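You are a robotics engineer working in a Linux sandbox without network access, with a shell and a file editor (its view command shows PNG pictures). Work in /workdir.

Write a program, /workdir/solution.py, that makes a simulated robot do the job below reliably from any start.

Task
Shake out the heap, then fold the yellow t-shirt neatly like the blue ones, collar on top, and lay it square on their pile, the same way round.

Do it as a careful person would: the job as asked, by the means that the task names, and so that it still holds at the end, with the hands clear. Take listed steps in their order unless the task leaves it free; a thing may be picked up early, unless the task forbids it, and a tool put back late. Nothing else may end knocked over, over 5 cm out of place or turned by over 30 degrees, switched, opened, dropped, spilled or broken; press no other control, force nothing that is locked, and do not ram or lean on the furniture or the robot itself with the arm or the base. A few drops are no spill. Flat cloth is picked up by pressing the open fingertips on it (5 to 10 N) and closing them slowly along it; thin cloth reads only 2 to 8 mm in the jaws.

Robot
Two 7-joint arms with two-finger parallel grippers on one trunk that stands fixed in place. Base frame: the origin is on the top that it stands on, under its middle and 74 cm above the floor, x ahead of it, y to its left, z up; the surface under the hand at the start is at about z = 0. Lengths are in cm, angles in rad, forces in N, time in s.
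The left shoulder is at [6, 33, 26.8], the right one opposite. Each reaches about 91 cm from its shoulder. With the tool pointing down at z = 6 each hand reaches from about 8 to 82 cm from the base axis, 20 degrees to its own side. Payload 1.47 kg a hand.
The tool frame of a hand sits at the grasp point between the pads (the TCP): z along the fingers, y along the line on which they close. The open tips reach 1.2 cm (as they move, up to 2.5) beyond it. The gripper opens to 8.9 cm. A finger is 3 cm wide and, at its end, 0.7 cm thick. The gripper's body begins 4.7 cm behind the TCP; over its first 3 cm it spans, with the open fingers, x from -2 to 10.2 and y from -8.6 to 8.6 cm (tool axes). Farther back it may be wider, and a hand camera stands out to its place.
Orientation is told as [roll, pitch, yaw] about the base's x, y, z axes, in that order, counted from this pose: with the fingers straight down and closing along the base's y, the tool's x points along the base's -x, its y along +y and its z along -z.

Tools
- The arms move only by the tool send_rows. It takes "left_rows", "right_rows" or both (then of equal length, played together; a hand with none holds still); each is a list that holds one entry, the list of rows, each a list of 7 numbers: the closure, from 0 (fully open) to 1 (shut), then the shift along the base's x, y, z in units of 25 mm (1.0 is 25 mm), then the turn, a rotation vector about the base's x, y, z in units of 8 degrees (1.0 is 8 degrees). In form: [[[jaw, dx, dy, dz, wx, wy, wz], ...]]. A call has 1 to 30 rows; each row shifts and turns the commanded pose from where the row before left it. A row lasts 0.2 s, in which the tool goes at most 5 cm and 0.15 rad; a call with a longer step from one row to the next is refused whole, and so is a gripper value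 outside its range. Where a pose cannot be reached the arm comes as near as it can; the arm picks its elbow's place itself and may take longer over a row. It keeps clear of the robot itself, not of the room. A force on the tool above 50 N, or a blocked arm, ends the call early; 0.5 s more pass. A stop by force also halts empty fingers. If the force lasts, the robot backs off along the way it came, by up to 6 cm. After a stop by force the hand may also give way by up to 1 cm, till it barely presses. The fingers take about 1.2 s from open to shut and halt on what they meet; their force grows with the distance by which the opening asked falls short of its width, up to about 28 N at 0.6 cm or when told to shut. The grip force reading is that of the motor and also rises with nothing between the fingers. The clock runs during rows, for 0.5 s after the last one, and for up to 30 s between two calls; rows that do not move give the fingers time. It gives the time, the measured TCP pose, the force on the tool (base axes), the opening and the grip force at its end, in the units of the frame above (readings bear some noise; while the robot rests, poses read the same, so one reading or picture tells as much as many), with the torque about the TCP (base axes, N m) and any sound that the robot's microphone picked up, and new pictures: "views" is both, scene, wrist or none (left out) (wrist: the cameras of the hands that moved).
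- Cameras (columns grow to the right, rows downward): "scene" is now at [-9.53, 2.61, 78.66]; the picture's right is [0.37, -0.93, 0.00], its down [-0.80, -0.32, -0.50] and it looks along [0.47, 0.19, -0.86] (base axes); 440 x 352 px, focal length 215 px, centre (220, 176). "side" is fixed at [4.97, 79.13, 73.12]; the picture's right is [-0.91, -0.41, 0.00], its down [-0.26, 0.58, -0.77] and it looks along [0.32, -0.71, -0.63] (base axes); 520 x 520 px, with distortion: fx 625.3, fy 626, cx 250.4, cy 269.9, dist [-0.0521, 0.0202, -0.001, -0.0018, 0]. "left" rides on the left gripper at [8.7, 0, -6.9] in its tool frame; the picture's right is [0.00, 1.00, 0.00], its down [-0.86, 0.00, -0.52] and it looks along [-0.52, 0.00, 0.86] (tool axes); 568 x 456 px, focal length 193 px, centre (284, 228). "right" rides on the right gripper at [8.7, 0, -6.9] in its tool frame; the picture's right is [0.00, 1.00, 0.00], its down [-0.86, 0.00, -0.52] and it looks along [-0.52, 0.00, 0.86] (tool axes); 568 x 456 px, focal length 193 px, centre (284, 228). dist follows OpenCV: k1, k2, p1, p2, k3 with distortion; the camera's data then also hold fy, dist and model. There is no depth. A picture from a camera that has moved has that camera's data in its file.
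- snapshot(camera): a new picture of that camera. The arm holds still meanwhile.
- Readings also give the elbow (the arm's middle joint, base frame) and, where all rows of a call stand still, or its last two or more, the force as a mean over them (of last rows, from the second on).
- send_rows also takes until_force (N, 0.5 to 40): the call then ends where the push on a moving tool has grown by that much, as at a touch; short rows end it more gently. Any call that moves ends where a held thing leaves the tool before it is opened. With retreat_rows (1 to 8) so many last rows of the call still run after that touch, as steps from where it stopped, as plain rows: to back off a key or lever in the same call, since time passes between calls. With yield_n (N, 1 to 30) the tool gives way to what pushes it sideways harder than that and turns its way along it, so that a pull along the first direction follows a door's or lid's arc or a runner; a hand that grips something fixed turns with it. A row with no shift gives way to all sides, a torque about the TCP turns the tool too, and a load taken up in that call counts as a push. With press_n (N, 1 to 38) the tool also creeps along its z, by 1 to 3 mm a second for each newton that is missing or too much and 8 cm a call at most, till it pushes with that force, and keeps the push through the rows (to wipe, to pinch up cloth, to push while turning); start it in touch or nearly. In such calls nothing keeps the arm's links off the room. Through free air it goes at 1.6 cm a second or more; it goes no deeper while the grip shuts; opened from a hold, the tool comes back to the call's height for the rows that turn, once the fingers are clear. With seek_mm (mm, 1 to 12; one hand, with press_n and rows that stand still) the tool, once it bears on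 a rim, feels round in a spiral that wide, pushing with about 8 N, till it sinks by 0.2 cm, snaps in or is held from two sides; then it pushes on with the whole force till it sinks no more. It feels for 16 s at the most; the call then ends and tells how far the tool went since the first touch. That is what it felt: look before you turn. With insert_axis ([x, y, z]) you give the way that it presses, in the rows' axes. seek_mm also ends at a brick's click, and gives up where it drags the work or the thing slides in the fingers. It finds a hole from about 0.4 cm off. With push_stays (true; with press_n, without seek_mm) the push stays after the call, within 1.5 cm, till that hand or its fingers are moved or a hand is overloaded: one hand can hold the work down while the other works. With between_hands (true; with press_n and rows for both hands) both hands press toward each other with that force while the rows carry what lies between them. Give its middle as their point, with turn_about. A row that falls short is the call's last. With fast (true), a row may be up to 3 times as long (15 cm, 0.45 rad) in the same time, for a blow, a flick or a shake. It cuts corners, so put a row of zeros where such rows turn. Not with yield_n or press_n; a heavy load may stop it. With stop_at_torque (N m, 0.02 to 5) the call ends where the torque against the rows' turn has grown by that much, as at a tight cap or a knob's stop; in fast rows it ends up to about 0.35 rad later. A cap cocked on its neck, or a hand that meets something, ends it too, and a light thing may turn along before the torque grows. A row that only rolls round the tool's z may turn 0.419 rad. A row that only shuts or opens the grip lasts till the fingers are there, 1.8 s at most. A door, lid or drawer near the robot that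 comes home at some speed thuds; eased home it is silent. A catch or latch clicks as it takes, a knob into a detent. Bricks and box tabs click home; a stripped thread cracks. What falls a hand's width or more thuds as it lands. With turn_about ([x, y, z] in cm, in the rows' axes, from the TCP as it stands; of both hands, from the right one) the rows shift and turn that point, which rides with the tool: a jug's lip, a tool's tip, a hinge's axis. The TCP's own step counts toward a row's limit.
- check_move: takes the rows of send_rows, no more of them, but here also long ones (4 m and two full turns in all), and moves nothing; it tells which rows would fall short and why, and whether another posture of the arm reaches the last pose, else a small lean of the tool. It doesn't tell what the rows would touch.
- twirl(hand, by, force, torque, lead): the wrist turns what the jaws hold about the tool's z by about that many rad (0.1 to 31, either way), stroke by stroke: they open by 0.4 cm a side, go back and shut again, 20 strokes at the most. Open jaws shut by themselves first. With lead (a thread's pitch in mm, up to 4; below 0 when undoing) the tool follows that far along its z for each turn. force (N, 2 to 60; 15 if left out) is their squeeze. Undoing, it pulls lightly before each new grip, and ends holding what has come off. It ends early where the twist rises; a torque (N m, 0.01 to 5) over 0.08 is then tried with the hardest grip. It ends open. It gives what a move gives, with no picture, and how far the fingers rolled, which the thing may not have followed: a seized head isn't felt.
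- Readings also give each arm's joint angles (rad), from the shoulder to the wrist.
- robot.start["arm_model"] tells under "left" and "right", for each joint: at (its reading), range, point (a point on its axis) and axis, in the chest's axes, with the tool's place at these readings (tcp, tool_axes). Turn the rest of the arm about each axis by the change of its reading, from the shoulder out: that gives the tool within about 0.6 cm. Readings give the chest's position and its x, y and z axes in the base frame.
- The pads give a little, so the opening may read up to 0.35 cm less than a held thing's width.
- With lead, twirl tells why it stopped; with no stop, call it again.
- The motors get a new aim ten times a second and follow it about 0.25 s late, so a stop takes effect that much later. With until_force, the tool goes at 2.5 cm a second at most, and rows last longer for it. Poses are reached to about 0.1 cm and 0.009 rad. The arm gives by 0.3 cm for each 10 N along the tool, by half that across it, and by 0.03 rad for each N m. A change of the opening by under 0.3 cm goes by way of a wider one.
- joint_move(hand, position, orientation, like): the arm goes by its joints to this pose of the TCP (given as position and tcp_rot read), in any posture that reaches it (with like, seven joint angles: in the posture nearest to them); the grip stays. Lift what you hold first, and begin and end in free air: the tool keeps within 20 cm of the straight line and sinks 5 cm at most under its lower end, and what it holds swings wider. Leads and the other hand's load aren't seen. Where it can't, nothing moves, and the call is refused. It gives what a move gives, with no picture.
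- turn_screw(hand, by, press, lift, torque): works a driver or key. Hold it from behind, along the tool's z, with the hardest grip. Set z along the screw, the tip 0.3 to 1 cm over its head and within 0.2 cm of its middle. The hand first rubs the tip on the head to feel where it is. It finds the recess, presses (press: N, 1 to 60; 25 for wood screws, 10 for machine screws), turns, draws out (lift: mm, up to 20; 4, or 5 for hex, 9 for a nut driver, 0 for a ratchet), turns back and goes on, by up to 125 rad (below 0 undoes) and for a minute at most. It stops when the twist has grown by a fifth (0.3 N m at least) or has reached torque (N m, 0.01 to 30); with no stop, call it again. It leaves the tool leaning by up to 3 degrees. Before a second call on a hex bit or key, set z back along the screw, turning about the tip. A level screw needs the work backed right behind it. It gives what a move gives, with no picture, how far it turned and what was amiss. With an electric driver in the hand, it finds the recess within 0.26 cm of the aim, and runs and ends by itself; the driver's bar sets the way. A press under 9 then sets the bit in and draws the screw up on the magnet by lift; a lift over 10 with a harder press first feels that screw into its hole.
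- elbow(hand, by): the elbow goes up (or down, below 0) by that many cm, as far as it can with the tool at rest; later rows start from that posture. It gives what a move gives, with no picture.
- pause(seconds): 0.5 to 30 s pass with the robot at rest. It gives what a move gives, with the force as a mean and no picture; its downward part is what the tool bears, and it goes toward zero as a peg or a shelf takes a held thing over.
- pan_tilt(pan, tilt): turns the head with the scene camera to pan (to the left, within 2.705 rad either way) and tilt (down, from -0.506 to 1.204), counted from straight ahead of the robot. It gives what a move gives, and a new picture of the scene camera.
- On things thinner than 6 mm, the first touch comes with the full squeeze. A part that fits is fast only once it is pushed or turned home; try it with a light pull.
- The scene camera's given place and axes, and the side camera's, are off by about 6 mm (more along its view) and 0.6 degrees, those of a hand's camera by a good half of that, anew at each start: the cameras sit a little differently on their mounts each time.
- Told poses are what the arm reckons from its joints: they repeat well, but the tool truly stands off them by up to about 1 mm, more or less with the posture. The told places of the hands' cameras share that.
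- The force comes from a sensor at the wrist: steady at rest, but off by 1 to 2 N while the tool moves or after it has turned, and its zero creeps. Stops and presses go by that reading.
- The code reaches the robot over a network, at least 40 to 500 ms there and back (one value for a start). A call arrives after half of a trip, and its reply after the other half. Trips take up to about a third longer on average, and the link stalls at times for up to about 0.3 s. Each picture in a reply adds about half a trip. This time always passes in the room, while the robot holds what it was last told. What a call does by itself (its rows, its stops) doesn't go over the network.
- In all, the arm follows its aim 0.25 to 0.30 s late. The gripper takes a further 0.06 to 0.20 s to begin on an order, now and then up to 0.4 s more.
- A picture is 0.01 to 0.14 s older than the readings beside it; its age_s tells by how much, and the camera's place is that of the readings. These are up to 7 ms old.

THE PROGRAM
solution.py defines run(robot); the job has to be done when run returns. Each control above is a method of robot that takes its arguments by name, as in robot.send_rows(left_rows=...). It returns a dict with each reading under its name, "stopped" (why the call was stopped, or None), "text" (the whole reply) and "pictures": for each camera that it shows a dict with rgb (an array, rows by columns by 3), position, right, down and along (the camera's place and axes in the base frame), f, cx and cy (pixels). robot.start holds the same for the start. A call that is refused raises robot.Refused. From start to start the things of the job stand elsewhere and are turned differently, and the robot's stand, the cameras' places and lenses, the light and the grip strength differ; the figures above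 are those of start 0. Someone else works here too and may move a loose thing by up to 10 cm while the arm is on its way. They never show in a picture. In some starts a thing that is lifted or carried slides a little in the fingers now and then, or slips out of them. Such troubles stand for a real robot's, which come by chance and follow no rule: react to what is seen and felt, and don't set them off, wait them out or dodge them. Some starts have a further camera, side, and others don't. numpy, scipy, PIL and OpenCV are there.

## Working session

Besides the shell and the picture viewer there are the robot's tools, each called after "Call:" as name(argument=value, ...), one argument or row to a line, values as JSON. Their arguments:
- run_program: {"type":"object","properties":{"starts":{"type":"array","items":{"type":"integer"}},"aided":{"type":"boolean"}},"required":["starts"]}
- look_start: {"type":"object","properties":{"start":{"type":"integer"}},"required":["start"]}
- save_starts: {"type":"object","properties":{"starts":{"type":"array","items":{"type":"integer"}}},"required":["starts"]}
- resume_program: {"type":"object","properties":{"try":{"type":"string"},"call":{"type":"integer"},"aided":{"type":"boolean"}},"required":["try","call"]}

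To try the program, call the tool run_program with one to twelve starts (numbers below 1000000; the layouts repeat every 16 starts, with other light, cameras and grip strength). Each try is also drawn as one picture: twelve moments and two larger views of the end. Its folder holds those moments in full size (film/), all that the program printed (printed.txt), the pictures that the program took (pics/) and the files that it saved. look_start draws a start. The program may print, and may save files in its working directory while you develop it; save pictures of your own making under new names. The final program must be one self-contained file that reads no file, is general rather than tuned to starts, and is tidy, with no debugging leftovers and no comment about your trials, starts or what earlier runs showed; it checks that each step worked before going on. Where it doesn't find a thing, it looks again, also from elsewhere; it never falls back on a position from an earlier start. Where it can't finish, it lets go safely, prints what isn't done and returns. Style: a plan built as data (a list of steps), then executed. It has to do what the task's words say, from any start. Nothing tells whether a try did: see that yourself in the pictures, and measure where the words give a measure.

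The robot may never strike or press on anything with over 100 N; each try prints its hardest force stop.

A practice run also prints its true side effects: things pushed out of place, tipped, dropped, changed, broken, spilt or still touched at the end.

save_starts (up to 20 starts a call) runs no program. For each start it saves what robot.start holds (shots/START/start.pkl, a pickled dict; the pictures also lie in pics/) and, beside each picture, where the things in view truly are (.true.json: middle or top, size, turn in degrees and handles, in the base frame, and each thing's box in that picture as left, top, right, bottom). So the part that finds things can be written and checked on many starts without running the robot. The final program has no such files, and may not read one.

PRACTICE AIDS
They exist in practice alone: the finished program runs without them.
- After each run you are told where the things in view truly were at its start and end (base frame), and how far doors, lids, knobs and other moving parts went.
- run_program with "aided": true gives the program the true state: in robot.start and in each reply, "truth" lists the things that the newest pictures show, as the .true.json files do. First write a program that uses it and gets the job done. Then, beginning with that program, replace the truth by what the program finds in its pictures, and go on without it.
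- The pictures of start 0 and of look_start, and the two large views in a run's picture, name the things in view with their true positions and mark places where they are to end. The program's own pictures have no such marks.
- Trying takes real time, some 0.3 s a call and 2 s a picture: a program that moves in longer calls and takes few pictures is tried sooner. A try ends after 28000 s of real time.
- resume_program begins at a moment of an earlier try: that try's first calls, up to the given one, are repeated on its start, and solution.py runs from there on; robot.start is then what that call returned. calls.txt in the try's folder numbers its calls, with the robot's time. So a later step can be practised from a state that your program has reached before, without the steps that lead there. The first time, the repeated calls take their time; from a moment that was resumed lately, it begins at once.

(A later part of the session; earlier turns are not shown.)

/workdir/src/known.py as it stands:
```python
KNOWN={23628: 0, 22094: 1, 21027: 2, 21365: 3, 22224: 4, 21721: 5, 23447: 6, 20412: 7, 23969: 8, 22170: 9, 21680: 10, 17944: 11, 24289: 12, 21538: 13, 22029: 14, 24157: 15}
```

```bash
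cd /workdir && cat src/job.py
```

```text
# ---------------------------------------------------------------- looking, pinching, spreading

Grip = namedtuple("Grip", "spot inward yaw")
PRESS = 9.0
LOOK_HEIGHTS = (42.0, 45.0, 48.0)
SEARCH = [(36, 15), (36, 50), (36, -15), (22, 80), (55, 15), (18, 5), (55, 60)]


class Job:
    """The robot and what it knows so far."""

    def __init__(self, robot):
        self.robot, self.arms = robot, Arms(robot)
        self.table = self.view = self.shirt = None
        self.holder, self.handovers, self.end_to_take, self.hem_lays = "right", 1, None, 0
        self.frame = self.framed = self.packet = None
        self.board = self.top_shirt = self.load = None

    def picture(self, hand):
        reply = self.robot.snapshot(camera=hand)
        trace_truth(reply)
        return View(reply["pictures"][hand])

    def parked(self, hand, beside):
        """A place where a hand is out of the other's way and sight."""
        y = max(beside[1] + 38.0, 50.0) if hand == "left" else min(beside[1] - 42.0, -18.0)
        return Pose([32.0, y, 38.0], SIDE[hand] * 0.7, 0.0)

    def look(self, centre, hand="left", height=42.0, nod=0.2, back=8.0, alone=False):
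        """A view from above; the other hand goes aside unless it is to be left alone."""
        spot = between(hand, [min(centre[0] - back, self.arms.wall - 14.0), centre[1]], 24.0, 54.0)
        goals = {hand: Pose(at(spot, height), wound(hand, spot, 0.0), 0.0, nod)}
        if not alone:
            goals[OTHER[hand]] = self.parked(OTHER[hand], spot)
        self.arms.travel(goals)
        return self.picture(hand)

    def see_shirt(self, centre, z=0.5):
        """Looks where the shirt should be, and elsewhere if it is not all in view there."""
        for centre in [centre, *SEARCH]:
            for height in LOOK_HEIGHTS:
                view = self.look(centre, height=height).at_height(z)
                shirt = view.shirt()
                if shirt is None:
                    break
                if view.shows_whole(shirt) or height == LOOK_HEIGHTS[-1]:
                    self.view, self.shirt = view, shirt
                    return shirt
                centre = shirt.centre
        raise Setback("the yellow shirt is not to be seen")

    def grip(self, hand, spot, inward, closing, later=(), **wishes):
        return Grip(spot, inward, self.arms.best_yaw(hand, spot, closing, later, **wishes))

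    def still_there(self, hand, spot):
        """Whether the hovering hand sees the shirt's outline near a spot where it was seen before."""
        view = self.picture(hand)
        near = view.seen & self.view.seen & within(spot, 5.5)
        cloth = near & self.shirt.mask & (distance_to(self.view.yellow < 0.2) > 1.5)
        if not cloth.any():
            return True
        alike = view.yellow > np.median(view.yellow[cloth]) - 0.15
        gone, come = ((part.sum() * CELL ** 2) for part in (cloth & ~alike, near & alike & (distance_to(self.shirt.mask) > 2.0)))
        trace("hover", hand, gone, come)
        return gone < 6.0 and come < 10.0

    def pinch(self, grips, floor=0.0):
        """Presses the half open fingertips on the cloth and shuts them along it. The finger that is farther in stays
        on its spot, so that the other one scoops the edge and the rest of the shirt is not drawn along."""
        arms = self.arms

        def opened(grip, z):
            closing = across(direction(grip.yaw))
            start = grip.spot - (1 - PINCH_JAW) * JAW_SPAN / 2 * (closing @ grip.inward) * closing
            return Pose(at(start, floor + z), grip.yaw, PINCH_JAW)

        def shut(grip, z):
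            return Pose(at(grip.spot - 0.2 * grip.inward, z), grip.yaw, 1.0)

        arms.travel({h: opened(g, 13.0) for h, g in grips.items()}, height=floor + 13.0)
        hand = next(iter(grips))
        if not self.still_there(hand, grips[hand].spot):
            raise Setback("the shirt is no longer where it was seen", AGAIN)
        for _ in range(3):
            arms.follow([{h: opened(g, 4.0) for h, g in grips.items()}])
            unloaded = {h: arms.push_back(h) for h in grips}
            poses = {h: arms.skimming(h, opened(g, -0.4)) for h, g in grips.items()}
            for rows in (3, 1, 1, 1):
                arms.follow([{**poses, "rows": rows}], touching=True)
                lacking = {h: PRESS - (arms.push_back(h) - unloaded[h]) for h in grips}
                poses = {h: pose.but(p=pose.p - [0.0, 0.0, 0.06 * lacking[h]]) for h, pose in poses.items()}
                if max(lacking.values()) < 4.0:
                    break
            level = {h: arms.skimming(h, shut(g, poses[h].p[2] - arms.skimming(h, opened(g, -floor)).p[2]))
                     for h, g in grips.items()}
            arms.follow([poses, {**{h: p.but(p=p.p + [0.0, 0.0, 0.25]) for h, p in level.items()}, "rows": 7},
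                         {**{h: p.but(p=p.p + [0.0, 0.0, 0.35]) for h, p in level.items()}, "rows": 3}], touching=True)
            grips = {h: g._replace(spot=g.spot + g.inward) for h, g in grips.items() if not arms.holds(h)}
            if not grips:
                return
            trace("missed", list(grips))
            arms.follow([arms.shifted(grips, [0.0, 0.0, 4.0])], touching=True)
        raise Setback("the fingers did not catch the cloth", AGAIN)

    def carry(self, path, **options):
        """Follows a path with cloth in the hands that it moves, and makes sure that they still have it."""
        went_through = self.arms.follow(path, touching=True, **options)
        if not all(self.arms.holds(h) for h in HANDS if h in path[0]):
            raise Setback("the cloth slipped out of the fingers")
        return went_through

    def let_go(self, hands, jaw=0.55):
        self.arms.follow([self.arms.shifted(hands, jaw=jaw)], touching=True)
        self.arms.follow([self.arms.shifted(hands, [0.0, 0.0, 9.0])], views=V['views'])

    def shake(self, hands, by):
        here, there = self.arms.shifted(hands), self.arms.shifted(hands, np.array(by))
        self.carry([there, there, here, here] * 2, step=14.5, fast=True)

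    def take_pair(self, spots, inwards, end, angle, jaws):
        """Pinches two spots, the jaws at an angle to the line between them, for a spread that ends at a place and heading."""
        line = spots["left"] - spots["right"]
        turn, half = wrap(angle - heading(line)), np.linalg.norm(line) / 2 * direction(angle)
        stops = [end, [self.table.wall - 48.0, end[1]]]
        self.pinch({h: self.grip(h, spots[h], inwards[h], heading(line) + jaws,
                                 [(at(stop + SIDE[h] * half, 5.0), turn) for stop in stops]) for h in HANDS})

    def spread(self, start, end, drop, slack):
        """Lifts the shirt in both hands, draws it taut, shakes it and lays it down: the end that hangs lowest, by
        `drop`, touches the table below `start`, and the hands go on to `end`."""
        way = unit(end - start)
        bar = Bar(self.arms)
        angle = heading(across(way) * np.sign(way[0]))
        aloft = np.array([self.table.wall - 33.0, (start[1] + end[1]) / 2])
        path = bar.to(at((bar.middle[:2] + aloft) / 2, 28.0), width=min(bar.width - 1.0, slack))
        self.carry(path + bar.to(at(aloft, drop + 7.0), angle))
        self.carry(bar.to(width=self.table.length + 12.0), step=0.4, until_force=1.5)
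        bar = Bar(self.arms)
        trace("taut", bar.width)
        self.carry(bar.to(width=bar.width - 0.6))
        self.shake(HANDS, [9.0, 0.0, 0.0])
        left_over = max(drop + 1.0 - np.linalg.norm(end - start), 0.0)
        self.carry(bar.to(at(start, drop + 4.0)) + bar.to(at(start + 6.0 * way, drop - 3.0))
                   + bar.to(at(end - 3.0 * way, 4.0 + left_over)) + bar.to(at(end, 1.5 + left_over / 3)), step=4.0)
        self.let_go(HANDS, V["open"])


# ---------------------------------------------------------------- the steps: finding things


def survey(job):
    """Finds the heap, the wall, the pile and whatever else lies on the table."""
    pictures = job.robot.start["pictures"]
    found = [View(pictures[name], 3.0, name in HANDS).shirt() for name in ("scene", *HANDS) if name in pictures]
    found = [shape for shape in found if shape]
    job.see_shirt(max(found, key=lambda shape: shape.area).centre if found else SEARCH[0])
    views, y = [job.view], job.shirt.centre[1]
    for x, aside in ((44.0, 0.0), (50.0, 20.0), (55.0, 35.0)):
        views.append(job.look([x, max(y, 5.0) + aside], height=44.0, back=0.0))
        wall = views[-1].far_edge()
        if wall:
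            break
    else:
        raise Setback("the far edge of the table is not to be seen")
    job.arms.wall = wall
    glimpses = [shape.centre for shape in (view.at_height(PILE_TOP).blue_shirts() for view in views) if shape]
    see_pile(job, glimpses[0] if glimpses else np.array([20.0, y + 55.0]), 0.0)
    clutter = np.any([view.clutter() for view in views], axis=0)
    clutter &= ~np.any([patch for patch in patches(clutter, 0.0) if (patch & job.board.mask()).any()] + [job.board.mask()], axis=0)
    folded = Box(job.top_shirt.centre, job.top_shirt.angle, job.top_shirt.length + 1.0, job.top_shirt.width + 1.0)
    job.table = Table(wall, clutter, job.board, folded)
    trace("table", wall, job.table.right_rim, job.table.lane, fmt(job.table.site), fmt(folded))
    keep("survey", views[0], [], None, [corners(job.table.site), corners(job.board)], extra=job.table.fixed)


def see_pile(job, centre, about):
    """Looks at the pile from above, and for it elsewhere if it is not where it should be."""
    for centre in [centre, *SEARCH[::-1]]:
        for _ in range(3):
            view = job.look(centre, height=44.0, nod=0.12, back=0.0)
            shirts = view.at_height(PILE_TOP).blue_shirts()
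            if shirts is None:
                break
            found = find_pile(view, about)
            if found and np.linalg.norm(shirts.centre - centre) < 7.0:
                job.board, job.top_shirt = found
                trace("pile", fmt(job.board), fmt(job.top_shirt))
                keep("pile", view.at_height(PILE_TOP), [], shirts, [corners(b) for b in found])
                return
            centre = shirts.centre
    raise Setback("the pile is not to be seen")


# ---------------------------------------------------------------- the steps: from heap to flat


def pick_up(job):
    """One hand takes the loose end of the heap, or the end that was chosen for it."""
    shirt = job.see_shirt(job.shirt.centre, 1.0)
    tip = shirt.loose_end() if job.end_to_take is None else shirt.extreme(job.end_to_take)
    if not 20.0 < from_shoulder(job.holder, tip) < EASY_REACH - 3.0:
        job.holder = min(HANDS, key=lambda hand: abs(from_shoulder(hand, tip) - 48.0))
    hand, out = job.holder, shirt.outward(tip)
    keep("heap", job.view, [tip, tip - 2 * out], shirt)
    job.arms.travel({OTHER[hand]: job.parked(OTHER[hand], max(tip, hanging_place(job)[0], key=lambda xy: -SIDE[hand] * xy[1]))})
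    job.pinch({hand: job.grip(hand, tip - 2.0 * out, -out, heading(out) + math.pi / 2, strictness=0.5)})


def start_anew(job, reason, turned_over=False):
    """The Setback that has the shirt taken up again by its end on the right. With the right hand it then comes to lie
    as it did; with the left hand, the other way up."""
    job.holder, job.handovers, job.end_to_take = "left" if turned_over else "right", 2, unit([-0.5, -1.0])
    job.hem_lays = 0
    return Setback(reason, pick_up)


def hanging_place(job):
    """Where one hand holds the shirt up, and the way along which it then trails it."""
    y = min(job.table.right_rim + 26.0, 32.0 if job.holder == "right" else 36.0)
    return np.array([job.table.wall - 36.0, y]), direction(-0.55 if job.holder == "right" else 0.9)


def shake_out(job):
    """The shirt is held up till it hangs free, and shaken."""
    hand, arms = job.holder, job.arms
    spot, way = hanging_place(job)
    now = arms.pose[hand]
    yaws = [wound(hand, spot, heading(way) + turn) for turn in (0.0, math.pi)]
    yaw = min(yaws, key=lambda yaw: abs(yaw - now.yaw) + 10 * (abs(yaw - bearing(hand, spot)) > ROLL_RANGE))
    job.carry([arms.shifted([hand], [0.0, 0.0, max(12.0 - now.p[2], 2.0)]),
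               {hand: Pose(at(spot, job.table.length + 10.0), yaw, 1.0)}])
    job.shake([hand], [0.0, 0.0, -8.0])
    arms.raise_elbow(hand)


def take_lowest(job):
    """The hanging shirt is trailed on the table, and the other hand takes the corner that hung lowest."""
    holder, taker, arms = job.holder, OTHER[job.holder], job.arms
    spot, way = hanging_place(job)
    length = job.table.length

    def trail(*stops):
        job.carry([{holder: arms.pose[holder].but(p=at(spot + along * way, z))} for along, z in stops], step=4.0)
        for aside in (8.0, 2.0):
            view = job.look(spot + [0.0, SIDE[taker] * aside], taker, height=38.0, alone=True).at_height(1.0)
            if view.shirt():
                job.view, job.shirt = view, view.shirt()
                return job.shirt.extreme(-way)
        raise Setback("the trailing shirt is not to be seen")

    tip = trail((-2.0, length + 6.0), (4.0, length - 1.0), (27.0, length - 25.0))
    if (tip - spot) @ way > 5.0:
        tip = trail((36.0, length - 37.0))
    if np.linalg.norm(tip - arms.pose[holder].p[:2]) < 19.0:
        put_down(job, [holder])
        raise Setback("the shirt did not hang free")
    out = unit(job.shirt.outward(tip) - way)
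    keep("line", job.view, [tip, tip - 2 * out], job.shirt)
    turn = wrap(math.pi / 2 - heading(-SIDE[taker] * way))
    later = [(at([job.table.wall - 44.0, job.table.lane + SIDE[taker] * length / 2], 5.0), turn)]
    job.pinch({taker: job.grip(taker, tip - 2.0 * job.shirt.outward(tip), -out, heading(out) + math.pi / 2, later, strictness=0.5)})
    job.handovers -= 1
    if job.handovers > 0:
        put_down(job, [holder])
        arms.travel({holder: job.parked(holder, spot)})
        job.holder = taker
        return shake_out
    job.carry([arms.shifted([taker], [0.0, 0.0, 20.0])])


def lay_corner_to_corner(job):
    """Held by two opposite corners, the shirt lies down as a triangle, with its collar edge free."""
    end = np.array([job.table.wall - 44.0, job.table.lane])
    job.spread(end + 33.0 * direction(-0.12), end, 0.66 * job.table.length, 0.92 * job.table.length)
    job.see_shirt(end + [14.0, 0.0])
    keep("diag", job.view, [], job.shirt)
    if hem_corners(job):
        return lay_by_hem


def shoulders(job):
    """The two ends of the shoulders on the outline, by the hand that takes each."""
    shirt, body = job.shirt, job.table.body
    collar, misfit = shirt.collar(body)
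    front_up = job.view.shows_print(shirt)
    trace("collar", fmt(collar), round(misfit, 2), front_up, shirt.area)
    if not front_up:
        raise start_anew(job, "the triangle does not show the shirt's front", turned_over=True)
    if misfit > 0.38 or collar.axis[0] > 0.3:
        raise start_anew(job, "the collar does not lie free")
    edge = np.roll(shirt.outline, -np.argmin(np.linalg.norm(shirt.outline - collar.centre, axis=1)), axis=0)
    ends = [part[np.argmax(np.linalg.norm(part - collar.centre, axis=1) > V["shoulder"] * body)] for part in (edge, edge[::-1])]
    return dict(zip(HANDS, sorted(ends, key=lambda end: collar.local(end)[1])))


def lay_by_shoulders(job):
    """Held by the shoulders, the shirt lies down on its front, with its hem open on the far side."""
    shirt, table = job.see_shirt(job.shirt.centre), job.table
    edges = shoulders(job)
    inwards = {h: -shirt.outward(edges[h], 4.0) for h in HANDS}
    spots = {h: edges[h] + 2.5 * inwards[h] for h in HANDS}
    keep("shoulders", job.view, list(spots.values()), shirt)
    y = min(table.lane, table.right_rim + 25.0)
    end = np.array([27.0, y])
    job.take_pair(spots, inwards, end, math.pi / 2, math.pi / 2)
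    job.spread(np.array([table.wall - 13.0, y]), end, table.length - 5.0, table.body)
    job.see_shirt([table.wall - 32.0, y])
    keep("open", job.view, list((hem_corners(job) or {}).values()), job.shirt)


def hem_corners(job):
    """The two far corners, if the shirt ends there as squarely and as wide as its hem does."""
    shirt, body = job.shirt, job.table.body
    tips = {h: shirt.extreme(direction(SIDE[h] * 0.7)) for h in HANDS}
    line = tips["left"] - tips["right"]
    hem = Box((tips["left"] + tips["right"]) / 2, heading(line) - math.pi / 2, body, np.linalg.norm(line))
    beyond = hem.local(MAP_XY)[0]
    cloth, square = shirt.mask & (beyond > -body / 2), hem.mask() & (beyond < 0.0)
    likeness = (cloth & square).sum() / max((cloth | square).sum(), 1)
    trace("hem", round(hem.width, 1), round(likeness, 2), round(shirt.area))
    return tips if 0.7 * body < hem.width < 1.12 * body and likeness > 0.8 and shirt.area > 0.75 * body ** 2 else None


def lay_by_hem(job):
    """Held by the hem and laid away from the robot, the shirt lies flat on its front."""
    site = job.table.site
    shirt = job.see_shirt(job.shirt.centre)
    tips = hem_corners(job)
    if job.view.shows_print(shirt) or tips is None:
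        raise start_anew(job, "the shirt does not lie on its front with its hem open", turned_over=job.view.shows_print(shirt))
    inwards = {h: -shirt.outward(tips[h]) for h in HANDS}
    end = site.place(site.length / 2 - 2.0)
    job.take_pair({h: tips[h] + V["hem_bite"] * inwards[h] for h in HANDS}, inwards, end, site.angle + math.pi / 2, V["hem_jaws"])
    job.spread(site.place(1.5 - site.length / 2), end, site.length - 4.5, job.table.body)
    job.hem_lays += 1


def check_flat(job):
    """The shirt has to lie back up, collar toward the robot, alike on both sides and square at the hem."""
    site = job.table.site
    shirt = job.see_shirt(site.centre)
    frame = frame_of(shirt, site.angle)
    job.frame, job.framed = frame, shirt
    along, aside = frame.local(shirt.points)
    symmetry = read(shirt.mask, frame.place(along, -aside)).mean()
    squareness = shirt.mask[Box(frame.place(frame.length / 2 - 3.0), frame.angle, 6.0, frame.width).mask()].mean()
    fill = shirt.area / (site.length * site.width)
    collar, misfit = shirt.collar(site.width)
    trace("flat", fmt(frame), *np.round([symmetry, squareness, fill, misfit], 3), "site", fmt(site))
    keep("flat", job.view, [], shirt, [corners(frame)])
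    if job.view.shows_print(shirt):
        raise start_anew(job, "the shirt lies with its front up", turned_over=True)
    if symmetry < 0.92 or fill < 0.8 or frame.length < 0.9 * site.length:
        raise start_anew(job, "the shirt does not lie open")
    flaws = max(0.96 - symmetry, 0.93 - squareness, 0.94 - fill, 0.965 - frame.length / site.length)
    if flaws > 0.012 * (job.hem_lays - 1) or np.linalg.norm(frame.centre - site.centre) > 4.0:
        raise Setback("the shirt does not lie smooth in its place", lay_by_hem)


def frame_of(shirt, about):
    """The Box of the flat shirt's body, from the tips of the collar to the hem."""
    frame = Box.around(shirt.outline, about)
    frame = Box(frame.centre, about, frame.length, frame.width)
    for _ in range(4):
        along, aside = frame.local(shirt.outline)
        tips = [np.argmin(along + 100.0 * (abs(side * aside - 6.0) > 4.5)) for side in (1, -1)]
        collar = along[tips].mean()
        hem = np.mean([shirt.edge(frame, aside=offset) for offset in (-6.0, -3.0, 0.0, 3.0, 6.0)])
        stations = collar + np.linspace(0.55, 0.92, 10) * (hem - collar)
        edges = {side: np.array([shirt.edge(frame, along=u, side=side, band=0.5) for u in stations]) for side in (1, -1)}
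        middles = (edges[1] - edges[-1]) / 2
        slope, offset = np.polyfit([*stations, *[collar] * 6], [*middles, *[aside[tips].mean()] * 6], 1)
        middle = (collar + hem) / 2
        frame = Box(frame.place(middle, offset + slope * middle), frame.angle + slope, hem - collar,
                    float(np.median(edges[1] + edges[-1])))
    return frame
```

```bash
cd /workdir && cat src/fold.py src/plan.py src/var.py src/dev.py src/tail.py; cat tools/dev.sh
```

```text
# ---------------------------------------------------------------- the steps: folding

FLAP_BITE = 2.4


def stroke_out(job, hands, way, z, length=3.0):
    """Lets go while moving on, so that the trailing finger turns down the edge that was in the jaws."""
    arms = job.arms
    path = [{**{h: arms.skimming(h, Pose(at(arms.pose[h].p[:2] + along * way, height), arms.pose[h].yaw, 0.72))
                for h in hands}, "rows": 3} for along, height in ((0.5, z + 0.3), (0.5 + length, z))]
    arms.follow(path + [{h: pose.but(p=pose.p + [0.0, 0.0, 9.0]) for h, pose in path[-1].items() if h in hands}], touching=True, views=V['views'])


def see_frame(job):
    """Looks at the shirt, and keeps the frame of its body on it."""
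    shirt = job.see_shirt(job.frame.centre)
    job.frame, job.framed = job.framed.follow(job.frame, shirt), shirt


def turn_flaps(job, side, flaps):
    """Takes the shirt's edge at places (along, out) and lays it over toward the middle, the fold lying `half` from there."""
    frame, arms = job.frame, job.arms
    inward = -side * across(frame.axis)
    for hand in HANDS:
        if hand not in flaps:
            arms.travel({hand: job.parked(hand, frame.centre)})
    grips, paths = {}, {}
    for hand, (along, out, half, pull) in flaps.items():
        spot, flap = frame.place(along, side * out), max(out - half - V["short"] / 2, 2.0)
        grips[hand] = job.grip(hand, spot, inward, heading(inward), [(at(spot + 2 * flap * inward, 2.0), 0.0)])
        trace("flap", side, round(along, 1), round(out, 1), round(flap, 1), hand, round(grips[hand].yaw, 2))
        paths[hand] = [Pose(at(spot + share * (flap * inward + pull / 2 * frame.axis), z), grips[hand].yaw, 1.0)
                       for share, z in ((0.35, 0.6 * flap + 0.5), (1.0, 0.85 * flap + 0.7), (1.7, 0.5 * flap + 1.2), (2.0, 1.7))]
    job.pinch(grips)
    job.carry([{h: path[i] for h, path in paths.items()} for i in range(4)], step=2.0)
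    stroke_out(job, list(flaps), inward, V["z"], V["stroke"])
    see_frame(job)
    trace("side", side, fmt(job.frame), profile(job))
    frame = job.frame
    keep("side", job.view, [], job.shirt, [corners(Box(frame.centre, frame.angle, frame.length, job.table.folded.width))])


def sleeve_flap(job, side):
    along = (V["sleeve"] - 0.5) * job.frame.length
    return along, job.shirt.edge(job.frame, along=along, side=side, band=1.5) - FLAP_BITE, job.table.folded.width / 2 - 0.3, 0.0


def hem_flap(job, side):
    frame = job.frame
    along, aside = frame.local(job.shirt.outline)
    corner = np.argmax(along + 1.5 * side * aside)
    return along[corner] - V["hem_in"], side * aside[corner] - FLAP_BITE, V["hem_half"], frame.length / 2 - along[corner] + V["pull"]


def fold_side(job, side):
    """Folds one side onto the back: the sleeve, then the hem."""
    see_frame(job)
    near, far = HANDS[::side]
    if V["pair"] and from_shoulder(far, job.frame.place(22.0, side * 15.0)) < 80.0:
        return turn_flaps(job, side, {near: sleeve_flap(job, side), far: hem_flap(job, side)})
    for find in (sleeve_flap, hem_flap):
        flap = find(job, side)
        spot = job.frame.place(flap[0], side * flap[1])
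        turn_flaps(job, side, {"left" if side > 0 or from_shoulder("right", spot) > 72.0 else "right": flap})


def fold_right_side(job):
    fold_side(job, -1)


def fold_left_side(job):
    fold_side(job, 1)


def end_grips(job, frame, bite, later):
    """Grips for both hands at the near end of a frame, the cameras turned away from each other."""
    grips = {}
    for hand in HANDS:
        aside = SIDE[hand] * GRIP_SPREAD
        spot = frame.place(bite - job.shirt.edge(frame, aside=aside, side=-1, band=1.0), aside)
        grips[hand] = job.grip(hand, spot, frame.axis, frame.angle, later(hand), camera=frame.angle + SIDE[hand] * math.pi / 2)
    return grips


def fold_across(job):
    """Both hands lay the collar end over onto the hem."""
    see_frame(job)
    shirt, frame = job.shirt, job.frame
    grips = end_grips(job, frame, END_BITE, lambda h: [(at(frame.place(frame.length / 2 - 5.0, SIDE[h] * GRIP_SPREAD), 2.0), 0.0)])
    keep("strip", job.view, [g.spot for g in grips.values()], shirt, [corners(frame)])
    job.pinch(grips)
    fold = V["over"] / 2 + 0.3
    radii = {h: fold - frame.local(job.arms.pose[h].p[:2])[0] - 1.0 for h in HANDS}
    job.carry([{h: Pose(at(frame.place(fold + share * radii[h], SIDE[h] * (GRIP_SPREAD + 0.2)), rise * radii[h] + 2.2), grips[h].yaw, 1.0)
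                for h in HANDS} for share, rise in ((-0.7, 0.36), (0.0, 0.78), (0.7, 0.42), (1.0, 0.0))], step=3.0)
    stroke_out(job, HANDS, frame.axis, 1.2, 3.5)
    see_packet(job, frame.place(frame.length / 4))


def see_packet(job, centre):
    shirt = job.see_shirt(centre, FOLDED_HEIGHT)
    job.packet = Box.around(shirt.outline, job.frame.angle)
    trace("packet", fmt(job.packet), round(shirt.area / job.packet.length / job.packet.width, 3))
    keep("packet", job.view, [], shirt, [corners(job.packet)])


# ---------------------------------------------------------------- the steps: the pile


def push(job, pushes, glide, turn):
    """Pushes the board along with the tips of the left hand's open fingers."""
    arms, board = job.arms, job.board
    way, offset, _ = pushes.contact(glide, turn)

    def stand(share, gap):
        centre, angle = pushes.moved(board.centre @ [1, 1j], board.angle, glide, turn, share)
        spot = centre + np.exp(1j * angle) * (offset - gap * way)
        return np.array([spot.real, spot.imag]), angle + np.angle(way)

    def strain(yaw_offset):
        """How badly the wrist, and the camera beside it, fit at the worst place on the way."""
        worst = 0.0
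        for spot, ahead in (stand(share, 0.0) for share in np.linspace(0, 1, 7)):
            column = SHOULDER["left"] - spot
            squeeze = Pose(spot, ahead + yaw_offset, 0.0).girth(unit(column)) + COLUMN_RADIUS + 3.0 - np.linalg.norm(column)
            worst = max(worst, abs(ahead + yaw_offset - bearing("left", spot)) + 0.2 * max(squeeze, 0.0))
        return worst

    spot, ahead = stand(0.0, 0.0)
    yaw_offset = min((wound("left", spot, ahead + flip) - ahead for flip in (0.0, math.pi)), key=strain)

    def pose(share, gap, z=-0.95):
        spot, ahead = stand(share, gap)
        return {"left": arms.skimming("left", Pose(at(spot, z), ahead + yaw_offset, 0.0, 0.1 * math.cos(yaw_offset)))}

    trace("push", np.round(glide, 1), round(turn, 2), np.round(offset, 1), round(strain(yaw_offset), 2))
    arms.travel(pose(0.0, 2.0, 9.0), height=15.0)
    if not arms.follow([pose(0.0, 2.0)], step=2.0, until_force=4.0):
        arms.follow([arms.shifted(["left"], [0.0, 0.0, 9.0])])
        return
    arms.follow([pose(share, 0.0) for share in np.linspace(0.0, 1.0, 2 + int(abs(glide) / 4))]
                + [pose(1.0, 2.0, 0.0), pose(1.0, 2.0, 12.0)], step=2.0, touching=True)


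def move_board(job, goal, in_the_way, see, near, straight):
    """Pushes the board, looking again after every push, till it lies at a goal."""
    pushes = Pushes(job.table, in_the_way)
    for _ in range(9):
        if np.linalg.norm(job.board.centre - goal.centre) < near and abs(wrap(job.board.angle - goal.angle)) < straight:
            return
        step = pushes.first(job.board, goal)
        if step is None:
            break
        push(job, pushes, *step)
        centre, angle = pushes.moved(job.board.centre @ [1, 1j], job.board.angle, *step)
        see(job, np.array([centre.real, centre.imag]), angle)
    raise Setback("the pile could not be pushed into place")


def fetch_pile(job):
    """The pile lies beyond the right hand's reach, so it is pushed up to the folded shirt."""
    see_pile(job, job.board.centre, job.board.angle)
    station = job.table.choose_station(job.packet)
    trace("station", fmt(station))
    move_board(job, station, job.shirt.mask, see_pile, 2.0, 0.1)


def load_pile(job):
    """Both hands take the folded edge and draw the shirt up onto the pile."""
    see_packet(job, job.packet.centre)
    packet, top = job.packet, job.top_shirt
    turn, end = wrap(top.angle - packet.angle), 3.0 - packet.length / 2
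    grips = end_grips(job, packet, 3.2, lambda h: [(at(top.place(end, SIDE[h] * GRIP_SPREAD), 7.0), turn)])
    job.pinch(grips)
    job.carry([{h: Pose(at(top.place(along, SIDE[h] * (GRIP_SPREAD + 0.2)), PILE_TOP + rise), grips[h].yaw + turn, 1.0) for h in HANDS}
               for along, rise in ((17.0, 1.5), (14.0, 4.2), (6.0, 5.2), (-4.0, 3.2), (end - 0.3, 1.7))], step=2.0)
    job.let_go(HANDS, 0.6)
    top = top.seen_from(job.board)
    see_load(job, job.board.centre, job.board.angle)
    job.top_shirt = top
    trace("load", fmt(job.load.seen_from(top.carried_by(job.board))))


def see_load(job, centre, about):
    """Looks at the pile with the yellow shirt on it."""
    for centre in [centre, *SEARCH[::-1]]:
        for _ in range(3):
            job.view = job.look(centre, height=44.0, nod=0.12, back=0.0).at_height(PILE_TOP + FOLDED_HEIGHT)
            job.shirt = job.view.shirt()
            if job.shirt is None:
                break
            if job.view.shows_whole(job.shirt) and np.linalg.norm(job.shirt.centre - centre) < 7.0:
                job.load = Box.around(job.shirt.outline, about)
                seen = find_board(job.view, job.shirt, PILE_TOP + FOLDED_HEIGHT, about)
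                home = job.table.home
                job.board = Box(seen.place((seen.length - home.length) / 2), seen.angle, home.length, home.width)
                trace("loaded", fmt(seen), fmt(job.load))
                keep("load", job.view, [], job.shirt, [corners(job.board), corners(job.load)])
                return
            centre = job.shirt.centre
    raise Setback("the pile is not to be seen")


def return_pile(job):
    """The pile is pushed back to where it lay."""
    see_load(job, job.board.centre, job.board.angle)
    move_board(job, job.table.home, np.zeros(MAP_SHAPE, bool), see_load, 2.0, 0.12)


# ---------------------------------------------------------------- the plan

Step = namedtuple("Step", "name action after_setback")
AGAIN, ANEW = "the same step again", "from the heap"
MOST_SETBACKS = 25

PLAN = [
    Step("look over the table", survey, AGAIN),
    Step("pick up the heap", pick_up, AGAIN),
    Step("shake it out", shake_out, ANEW),
    Step("take its lowest corner", take_lowest, ANEW),
    Step("lay it out corner to corner", lay_corner_to_corner, ANEW),
    Step("lay it out by the shoulders", lay_by_shoulders, ANEW),
    Step("lay it flat by the hem", lay_by_hem, ANEW),
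    Step("see that it lies flat", check_flat, AGAIN),
    Step("fold in the right side", fold_right_side, AGAIN),
    Step("fold in the left side", fold_left_side, AGAIN),
    Step("fold the collar end over", fold_across, ANEW),
    Step("bring the pile up to it", fetch_pile, AGAIN),
    Step("lay it on the pile", load_pile, AGAIN),
    Step("put the pile back", return_pile, AGAIN),
]


def put_down(job, hands):
    """Lowers whatever these hands hold, opens them and lifts them clear."""
    arms = job.arms
    for hand in hands:
        if arms.holds(hand) and arms.pose[hand].p[2] > 12.0:
            arms.follow([{hand: arms.pose[hand].but(p=at(arms.pose[hand].p, 12.0))}], touching=True)
    arms.follow([arms.shifted(hands, jaw=0.3)], touching=True)
    arms.follow([{h: arms.pose[h].but(p=at(arms.pose[h].p, max(arms.pose[h].p[2], 16.0))) for h in hands}], touching=True)


def recover(job, step, setback):
    """Brings the hands into a safe state and tells with which step to go on."""
    way = setback.go_to or step.after_setback
    holding = [hand for hand in HANDS[::-1] if job.arms.holds(hand)]
    if step.action is take_lowest and job.holder in holding:
        holding, way = [job.holder], ANEW
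    if way == ANEW and holding:
        job.holder, job.handovers = holding[0], max(job.handovers, 1)
        free = OTHER[job.holder]
        job.arms.follow([job.arms.shifted([free], jaw=0.3)], touching=True)
        job.arms.travel({free: job.parked(free, hanging_place(job)[0])})
        return shake_out
    put_down(job, HANDS)
    if way == ANEW:
        job.holder, job.handovers, job.end_to_take = "right", 2, None
        return pick_up
    return step.action if way == AGAIN else way


def run(robot):
    job, actions = Job(robot), [step.action for step in PLAN]
    index = setbacks = 0
    index = resume(job, index)
    while index < len(PLAN):
        step = PLAN[index]
        checkpoint(job, index, step.name)
        try:
            go_to = step.action(job)
        except (Setback, robot.Refused) as trouble:
            print(f"{step.name}: {trouble}")
            trace("SETBACK", step.name, trouble)
            setbacks += 1
            try:
                if setbacks > MOST_SETBACKS:
                    put_down(job, HANDS)
                    break
                go_to = recover(job, step, trouble if isinstance(trouble, Setback) else Setback(str(trouble)))
            except (Setback, robot.Refused) as worse:
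                print(f"could not recover: {worse}")
                trace("SETBACK in recovery", worse)
                go_to = step.action
                if setbacks > MOST_SETBACKS:
                    break
        index = actions.index(go_to) if go_to else index + 1
    for step in PLAN[index:]:
        print(f"not done: {step.name}")
DEFAULT={'short':1.0,'z':1.6,'stroke':3.0,'sleeve':0.25,'hem_in':2.0,'hem_half':8.5,'pull':0.0,'pair':False,'over':1.5,
 'shoulder':0.45,'hem_bite':3.2,'hem_jaws':math.pi/2,'open':0.55,'views':'wrist'}
_A={'hem_jaws':0.0,'hem_bite':2.5}; _B={'hem_bite':2.4,'open':0.2}; _C={'hem_bite':3.2,'open':0.2}
BY_START={0:{**_A},3:{**_B,'pair':True},4:{**_C,'pair':True,'hem_half':9.3},6:{**_A,'pair':True,'open':0.2},
 7:{**_B,'hem_half':9.3},10:{**_A,'hem_half':7.8,'open':0.2},11:{**_B,'pair':True,'pull':1.0},12:{**_B,'pull':1.0},
 13:{**_A,'pair':True,'hem_half':9.3},14:{**_C,'hem_in':4.0},15:{**_A,'hem_in':4.0,'hem_half':9.0},9:{**_B,'pair':True,'hem_in':4.0}}
import time as _time, pickle as _pickle, os as _os
_T0=_time.time(); _LOG=open('log.txt','w'); _N=[0]; _TRUTH=[None]; _K=[0]
def trace(*a):
    print(*a,file=_LOG); _LOG.flush()
def fmt(b): return f'<{b.centre[0]:.1f} {b.centre[1]:.1f} {math.degrees(b.angle):.1f}deg {b.length:.1f}x{b.width:.1f}>'
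_f=lambda v:' '.join(f'{x:.1f}' for x in v)
LIMIT=3300
def trace_reply(r):
    _N[0]+=1
    if _time.time()-_T0>LIMIT: raise TimeoutError('dev limit')
    trace(f"  #{_N[0]} r{_time.time()-_T0:.0f} t{r['time_s']}",r['stopped'] or '',*[f"{h[0].upper()}[{_f(r[h+'_position'])}] F[{_f(r[h+'_contact_force'])}] o{r[h+'_opening']} j7 {r[h+'_joint angles'][6]:.1f} ez{r[h+'_elbow'][2]:.0f}" for h in('left','right')])
def trace_truth(r):
    _N[0]+=1; _TRUTH[0]=r.get('truth')
    for t in r.get('truth') or []:
        if t['name']=='yellow t-shirt': trace('       T',*['['+_f(c)+']' for c in t['own_corners']],'n['+_f(t['neck'])+']',t['lies_open'],t['top_z'])
        if t['name'] in('pile board','folded blue t-shirt'): trace('       B',t['name'][:4],_f(t['centre']),t['yaw']+90)
def xy_to_cells(xy):
    xy=np.asarray(xy,float); return np.stack([(Y_LEFT-xy[...,1])/CELL,(X_TOP-xy[...,0])/CELL],-1)
def corners(b): return [b.place(i*b.length/2,j*b.width/2) for i,j in((1,1),(1,-1),(-1,-1),(-1,1))]
def keep(tag,view,marks=(),shape=None,lines=(),extra=None):
    _K[0]+=1
    im=np.clip(view.rgb[...,::-1],0,255).astype(np.uint8); im[~view.seen]//=3
    if extra is not None: im[extra]=(255,0,255)
    im=cv2.resize(im,None,fx=2,fy=2,interpolation=cv2.INTER_CUBIC)
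    px=lambda p:np.rint(xy_to_cells(np.asarray(p)[...,:2])*2+0.5).astype(np.int32)
    if shape is not None: im[tuple(px(shape.outline[::3])[:,::-1].T)]=(255,0,255)
    for l in lines: cv2.polylines(im,[px(l)],True,(255,255,0),1)
    for m in marks: cv2.drawMarker(im,tuple(map(int,px(m))),(0,0,255),0,11,2)
    if shape is not None:
        a=px(shape.centre); w,h=(160,160) if tag in('pile','load','packet') else (250,240)
        im=np.pad(im,((300,300),(300,300),(0,0)))[a[1]+300-h:a[1]+300+h,a[0]+300-w:a[0]+300+w]
    cv2.imwrite(f'v{_K[0]:03d}_{tag}.jpg',im)
    _pickle.dump((view.picture,_TRUTH[0]),open(f'v{_K[0]:03d}_{tag}.pkl','wb'))
def remarks(r): return ' | '.join(l for l in r['text'].split('\n') if ': [' not in l and not l.startswith(('left_','right_','time','chest')))[:260]
def profile(job):
    f=job.frame
    return ' | '.join(' '.join(f'{job.shirt.edge(f,along=(s-0.5)*f.length,side=sd,band=0.4):.1f}' for s in np.arange(0.1,0.96,0.105)) for sd in(1,-1))
def _plain(x):
    if isinstance(x,Box): return ('Box',[float(v) for v in x.centre],float(x.angle),float(x.length),float(x.width))
    if isinstance(x,Bar): return ('Bar',[float(v) for v in x.middle],float(x.angle),float(x.width))
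    if isinstance(x,np.ndarray): return ('arr',x.tolist())
    return x
def _unplain(x):
    if isinstance(x,tuple) and x[0]=='Box': return Box(*x[1:])
    if isinstance(x,tuple) and x[0]=='Bar': b=Bar.__new__(Bar); b.middle,b.angle,b.width=np.array(x[1]),x[2],x[3]; return b
    if isinstance(x,tuple) and x[0]=='arr': return np.array(x[1])
    return x
def checkpoint(job,index,name):
    if name==V.get('stop'): raise TimeoutError('dev stop')
    trace(f'STEP {name} @{_N[0]} r{_time.time()-_T0:.0f}')
    if job.table is None: return
    t=job.table
    s={'name':name,'job':{k:_plain(v) for k,v in vars(job).items() if k not in('robot','arms','table','view','shirt','framed')},'centre':job.shirt.centre.tolist() if job.shirt else [40,15],
       'table':(t.wall,np.packbits(t.clutter).tobytes(),_plain(t.home),_plain(t.folded)),'V':V.get('id'),'at':job.arms.reply['left_position']+job.arms.reply['right_position']}
    _pickle.dump(s,open(f'state{_N[0]:03d}.pkl','wb'))
STATES=None
V={}
VARIANTS=[{}]
BY_START={}
KNOWN={}
def resume(job,index):
    r=job.robot.start
    vid=int(round(sum(r['right_position'][:2])*100+r['pictures'].get('right',{'f':0})['f']*100))
    vid=KNOWN.get(vid,vid)
    if STATES and r.get('time_s',0)>0 or STATES and 'time_s' not in r:
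        import zlib,base64
        states=_pickle.loads(zlib.decompress(base64.b64decode(STATES)))
        here=np.array(list(r['left_position'])+list(r['right_position']))
        s=min(states,key=lambda s:np.abs(np.array(s['at'])-here).sum())
        for k,v in s['job'].items(): setattr(job,k,_unplain(v))
        w,c,h,f=s['table']; job.arms.wall=w; job.arms.adopt('left',job.arms.pose['left'].jaw)
        job.table=Table(w,np.unpackbits(np.frombuffer(c,np.uint8)).reshape(MAP_SHAPE)>0,_unplain(h),_unplain(f))
        job.shirt=Shape(within(s['centre'],5)); _N[0]=s['call']; vid=s.get('variant',0)
        if job.frame is not None: job.framed=job.see_shirt(job.frame.centre)
        index=[p.name for p in PLAN].index(s.get('step') or s['name'])
    V.update(DEFAULT); V.update(BY_START.get(vid) or VARIANTS[vid%len(VARIANTS)]); V['id']=vid; trace('VARIANT',V,_time.strftime('%H:%M:%S'))
    return index
_run=run
def run(robot):
    try: _run(robot)
    except Exception as e:
        import traceback; trace('FAIL',repr(e),traceback.format_exc()[-500:])
#!/bin/bash
cd /workdir; tools/build.sh src/head.py src/arms.py src/pics.py src/table.py src/job.py src/fold.py src/plan.py src/dev.py src/known.py src/var.py "$@" src/tail.py
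```

```bash
cd /workdir && cat /tmp/flat.py; echo -------; cat /tmp/pk.py; echo -------; cat tools/dry.py; echo ------; cat tools/lib.py; cat tools/build.sh; cat tools/sheet.py; cat tools/known.py; cat tools/log.sh; cat tools/hems.py
```

```text
import sys,glob,pickle; sys.path.insert(0,'/workdir/tools'); sys.path.insert(0,'/workdir')
import os; os.chdir('/tmp/fake')
import solution as S, numpy as np, cv2, math
from mont import mont
fs=[];ls=[]
for k,f in enumerate(sorted(glob.glob('/workdir/runs/026_start*/v*flat.pkl'))+sorted(glob.glob('/workdir/runs/023_start[1578]/v*flat.pkl'))):
    pic,truth=pickle.load(open(f,'rb')); v=S.View(pic); sh=v.shirt(); fr=S.frame_of(sh,-0.07)
    L=fr.length; body=34.3
    along,aside=fr.local(sh.outline)
    gaps=[(L/2+fr.width/2-(along+s*aside).max())/1.414 for s in(1,-1)]
    sides=[min(sh.edge(fr,along=u*L,side=s,band=0.4) for u in np.linspace(0.0,0.43,8)) for s in(1,-1)]
    sl=[(s*aside)[along<0].max() for s in(1,-1)]
    m=sh.mask.astype(np.float32)
    def bl(s): return cv2.GaussianBlur(v.light*m,(0,0),s)/np.maximum(cv2.GaussianBlur(m,(0,0),s),1e-3)
    inner=S.morph(sh.mask,cv2.MORPH_ERODE,1.0)
    mm=inner.astype(np.float32); m=S.morph(sh.mask,cv2.MORPH_ERODE,0.5).astype(np.float32)
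    dog=bl(8)-bl(1.6)
    reg=inner&S.Box(fr.place(0.2*L-1),fr.angle,0.6*L-2,40).mask()
    wr=[((dog>t)&reg).sum()/16 for t in(0.02,0.035,0.05)]
    name=f.split('/')[-2][1:].replace('_start','/')+'/'+f.split('/')[-1][2:4]
    print(name,f'L{L:.1f} W{fr.width:.1f} gaps',np.round(gaps,1),'sides',np.round(sides,1),'sleeves',np.round(sl,1),'wr',np.round(wr),round(sh.area))
    c=S.xy_to_cells(fr.centre).astype(int); im=np.clip(v.rgb[...,::-1],0,255).astype(np.uint8)
    im[(dog>0.035)&reg]=(0,0,255)
    cv2.imwrite(f'/tmp/fake/f{k}.png',im[max(c[1]-110,0):c[1]+110,c[0]-100:c[0]+100]); fs.append(f'/tmp/fake/f{k}.png'); ls.append(name)
mont(fs,'/workdir/view/a.png',7,270,ls)
-------
import sys,glob,pickle; sys.path.insert(0,'/workdir/tools'); sys.path.insert(0,'/workdir')
import os; os.chdir('/tmp/fake')
import solution as S, numpy as np, cv2, math
from mont import mont
fs=[];ls=[]
files=[sorted(glob.glob(d+'/v*packet.pkl'))[:1] for d in sorted(glob.glob('/workdir/runs/02[63]_start*'))]
files+=[sorted(glob.glob(d+'/v*load.pkl'))[:1] for d in sorted(glob.glob('/workdir/runs/026_start*'))]
for k,f in enumerate(sum(files,[])):
    pic,truth=pickle.load(open(f,'rb')); v=S.View(pic,2.0 if 'packet' in f else 6.8); sh=v.shirt(); b=S.Box.around(sh.outline,0.0)
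    inside=S.morph(sh.mask,cv2.MORPH_ERODE,0.5)
    white=v.print_on(sh)
    pr=b.local(S.MAP_XY[white].mean(0)) if white.any() else (9,9)
    cloth=inside&(S.distance_to(white|(v.yellow<0.15))>0.75); m=cloth.astype(np.float32)
    def bl(s): return cv2.GaussianBlur(v.light*m,(0,0),s)/np.maximum(cv2.GaussianBlur(m,(0,0),s),1e-3)
    dog=bl(8)-bl(1.6)
    reg=cloth&S.morph(sh.mask,cv2.MORPH_ERODE,1.0)&S.Box(b.place(-2.0),b.angle,b.length-4,40).mask()&~S.within(b.place(b.length/2-1),8.5)
    st=np.linspace(-0.42,0.3,9)*b.length
    e={s:np.array([sh.edge(b,along=u,side=s,band=0.4) for u in st]) for s in(1,-1)}
    name=f.split('/')[-2][1:].replace('_start','/')+'/'+f.split('/')[-1][5:-4]
    print(name,f'{b.length:.1f}x{b.width:.1f} fill {sh.area/b.length/b.width:.3f} print',np.round(pr,1),round(white.sum()/16),'out',[round(b.width/2-np.median(e[s]),1) for s in(1,-1)],'cr',round(v.creases(sh,S.Box(b.place(-2.0),b.angle,b.length-4,40).mask()&~S.within(b.place(b.length/2-1),9.5)&~S.Box(b.place(-b.length/2,pr[1]),b.angle,12,6).mask())),'wr',[round(((dog>t)&reg).sum()/16) for t in(.02,0.035,0.05)])
    c=S.xy_to_cells(b.centre).astype(int); im=np.clip(v.rgb[...,::-1],0,255).astype(np.uint8)
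    im[(dog>0.035)&reg]=(0,0,255)
    cv2.imwrite(f'/tmp/fake/f{k}.png',im[max(c[1]-70,0):c[1]+70,c[0]-70:c[0]+70]); fs.append(f'/tmp/fake/f{k}.png'); ls.append(name)
mont(fs,'/workdir/view/a.png',7,240,ls)
-------
"""Dry run on layout 7 with saved pictures chosen by the calling step."""
import sys,os,pickle,inspect,time
sys.path.insert(0,'/workdir/tools'); sys.path.insert(0,'/workdir')
from fake import Fake
os.makedirs('/tmp/fake',exist_ok=True); os.chdir('/tmp/fake'); os.system('rm -f *.pkl *.jpg')
import solution as S, numpy as np
def P(f):
    p=dict(pickle.load(open('/workdir/runs/'+f+'.pkl','rb'))[0])
    if f.startswith('018') or f.endswith('v05_hem'):
        c=np.array([44.0,2.0,0]); m=np.array([-1,-1,1])
        p['position']=c+m*(np.array(p['position'])-c)
        for k in('right','down','along'): p[k]=m*np.array(p[k])
    return p
seq={'survey':['021_start7/v01_heap','021_start7/v04_near'],'pick_up':['021_start7/v01_heap'],'take_lowest':['008_start7/v02_line'],
 'lay_corner_to_corner':['008_start7/v03_diag'],'lay_by_shoulders':['008_start7/v03_diag','008_start7/v04_flat'],'lay_by_hem':['008_start7/v04_flat'],'check_flat':['008_start7/v05_hem'],
 'fold_right_side':['018_start7/v01_side','018_start7/v02_side'],'fold_left_side':['018_start7/v03_side','018_start7/v04_side'],'fold_across':['018_start7/v05_strip','018_start7/v06_packet'],
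 'load_pile':['018_start7/v06_packet'],'see_load':['017_start7/v04_done'],'see_pile':['021_start7/v03_pile']}
last=[None]
def picture(job,hand):
    names=[f.function for f in inspect.stack()]
    if 'still_there' in names: return S.View(last[0])
    for n in names:
        if n in seq:
            f=seq[n][0] if len(seq[n])==1 else seq[n].pop(0)
            last[0]=P(f); return S.View(last[0])
    raise Exception(names)
S.Job.picture=picture
S.hem_corners=lambda j:{h:j.shirt.extreme(S.direction(S.SIDE[h]*0.7)) for h in S.HANDS}
S.View.shows_whole=lambda v,s:True
S.View.shows_print=lambda v,s:any(f.function=='shoulders' for f in inspect.stack())
S.View.far_edge=lambda v:74.7
_push=S.push
def move_board(job,goal,in_the_way,see,near,straight,_m=S.move_board):
    def see2(job,c,a): job.board=S.Box(c,a,job.board.length,job.board.width); job.top_shirt=S.Box(c,a,23.3,20.3)
    return _m(job,goal,in_the_way,see2,near,straight)
S.move_board=move_board
f=Fake(7,[]); f.start['time_s']=0.0
for h in('left','right'): pass
_sr=f.send_rows
def send_rows(**k):
    r=_sr(**k)
    for h in('left','right'): r[h+'_contact_force']=[0,0,10.0 if r[h+'_position'][2]<2.6 else 0.0]
    return r
f.send_rows=send_rows
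t=time.time(); S.run(f); print('cpu',time.time()-t)
os.system("grep -v '  #\\|   T ' log.txt | cut -c1-250| head -120; grep '  #' log.txt | tail -1 | cut -c1-40")
------
import sys,glob,pickle,os
os.makedirs('/tmp/fake',exist_ok=True); os.chdir('/tmp/fake')
sys.path.insert(0,'/workdir/tools')
from mont import mont
def load(*parts):
    g={}
    exec(''.join(open(f'/workdir/src/{p}.py').read() for p in parts),g); return g
def survey(n,tag):
    return pickle.load(open(glob.glob(f'/workdir/runs/02[12]_start{n}/v*_{tag}.pkl')[0],'rb'))
#!/bin/bash
cd /workdir; cat "$@" > solution.py; python3 -m py_compile solution.py && date
import sys,glob,re; sys.path.insert(0,'/workdir/tools')
from mont import mont
# sheet.py RUN 'pattern,pattern' width [starts]
run=sys.argv[1]; pats=sys.argv[2].split(','); w=int(sys.argv[3]); cols=int(sys.argv[4]) if len(sys.argv)>4 else len(pats)
ds=sorted(glob.glob(f'/workdir/runs/{run}_start*'),key=lambda d:int(d.split('start')[1]))
if len(sys.argv)>5: ds=[d for d in ds if d.split('start')[1] in sys.argv[5].split(',')]
fs=[];ls=[]
for d in ds:
    for p in pats:
        every=p.endswith('+'); p=p.rstrip('+')
        g=sorted(glob.glob(f'{d}/v*{p}.jpg'))
        for f in (g if every else g[-1:] or ['none']): fs.append(f); ls.append(d.split('start')[1]+' '+f.split('/')[-1][1:-4])
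mont(fs,'/workdir/view/a.png',cols,w,ls)
import pickle,os
k={}
for s in sorted(map(int,os.listdir('/workdir/shots'))):
    r=pickle.load(open(f'/workdir/shots/{s}/start.pkl','rb'))
    k[int(round(sum(r['right_position'][:2])*100+r['pictures'].get('right',{'f':0})['f']*100))]=s
open('/workdir/src/known.py','w').write(f'KNOWN={k}\n'); print(len(k))
#!/bin/bash
# log.sh RUN START [pattern]
grep -v '^  #\|^       [TB]' /workdir/runs/$1_start$2/log.txt | grep -E "${3:-.}" | cut -c1-${W:-200}
import sys,re,glob,numpy as np
for d in sorted(glob.glob(f'/workdir/runs/{sys.argv[1]}_start*'),key=lambda d:int(d.split('start')[1])):
    T=None;step=None;out=[];op=''
    for l in open(d+'/log.txt',errors='ignore'):
        if l.startswith('       T'):
            T=np.array([list(map(float,x.split())) for x in re.findall(r'\[([^\]]*)\]',l)]); w=np.linalg.norm(T[0,:2]-T[1,:2]); opn=l.split()[-2]
        if l.startswith('STEP'): step=l[5:].split(' @')[0]
        if l.startswith('  #'): op=re.findall(r' o([\d.]+)',l)
        if l.startswith('taut') and 'hem' in step: out.append(f'[{w:.1f} taut {float(l.split()[1]):.1f} o{op[0]},{op[1]}')
        if l.startswith('flat'): out.append(f'-> {w:.1f} open {opn} '+' '.join(l.split()[5:8])+']')
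    print(d.split('start')[1],*out)
```

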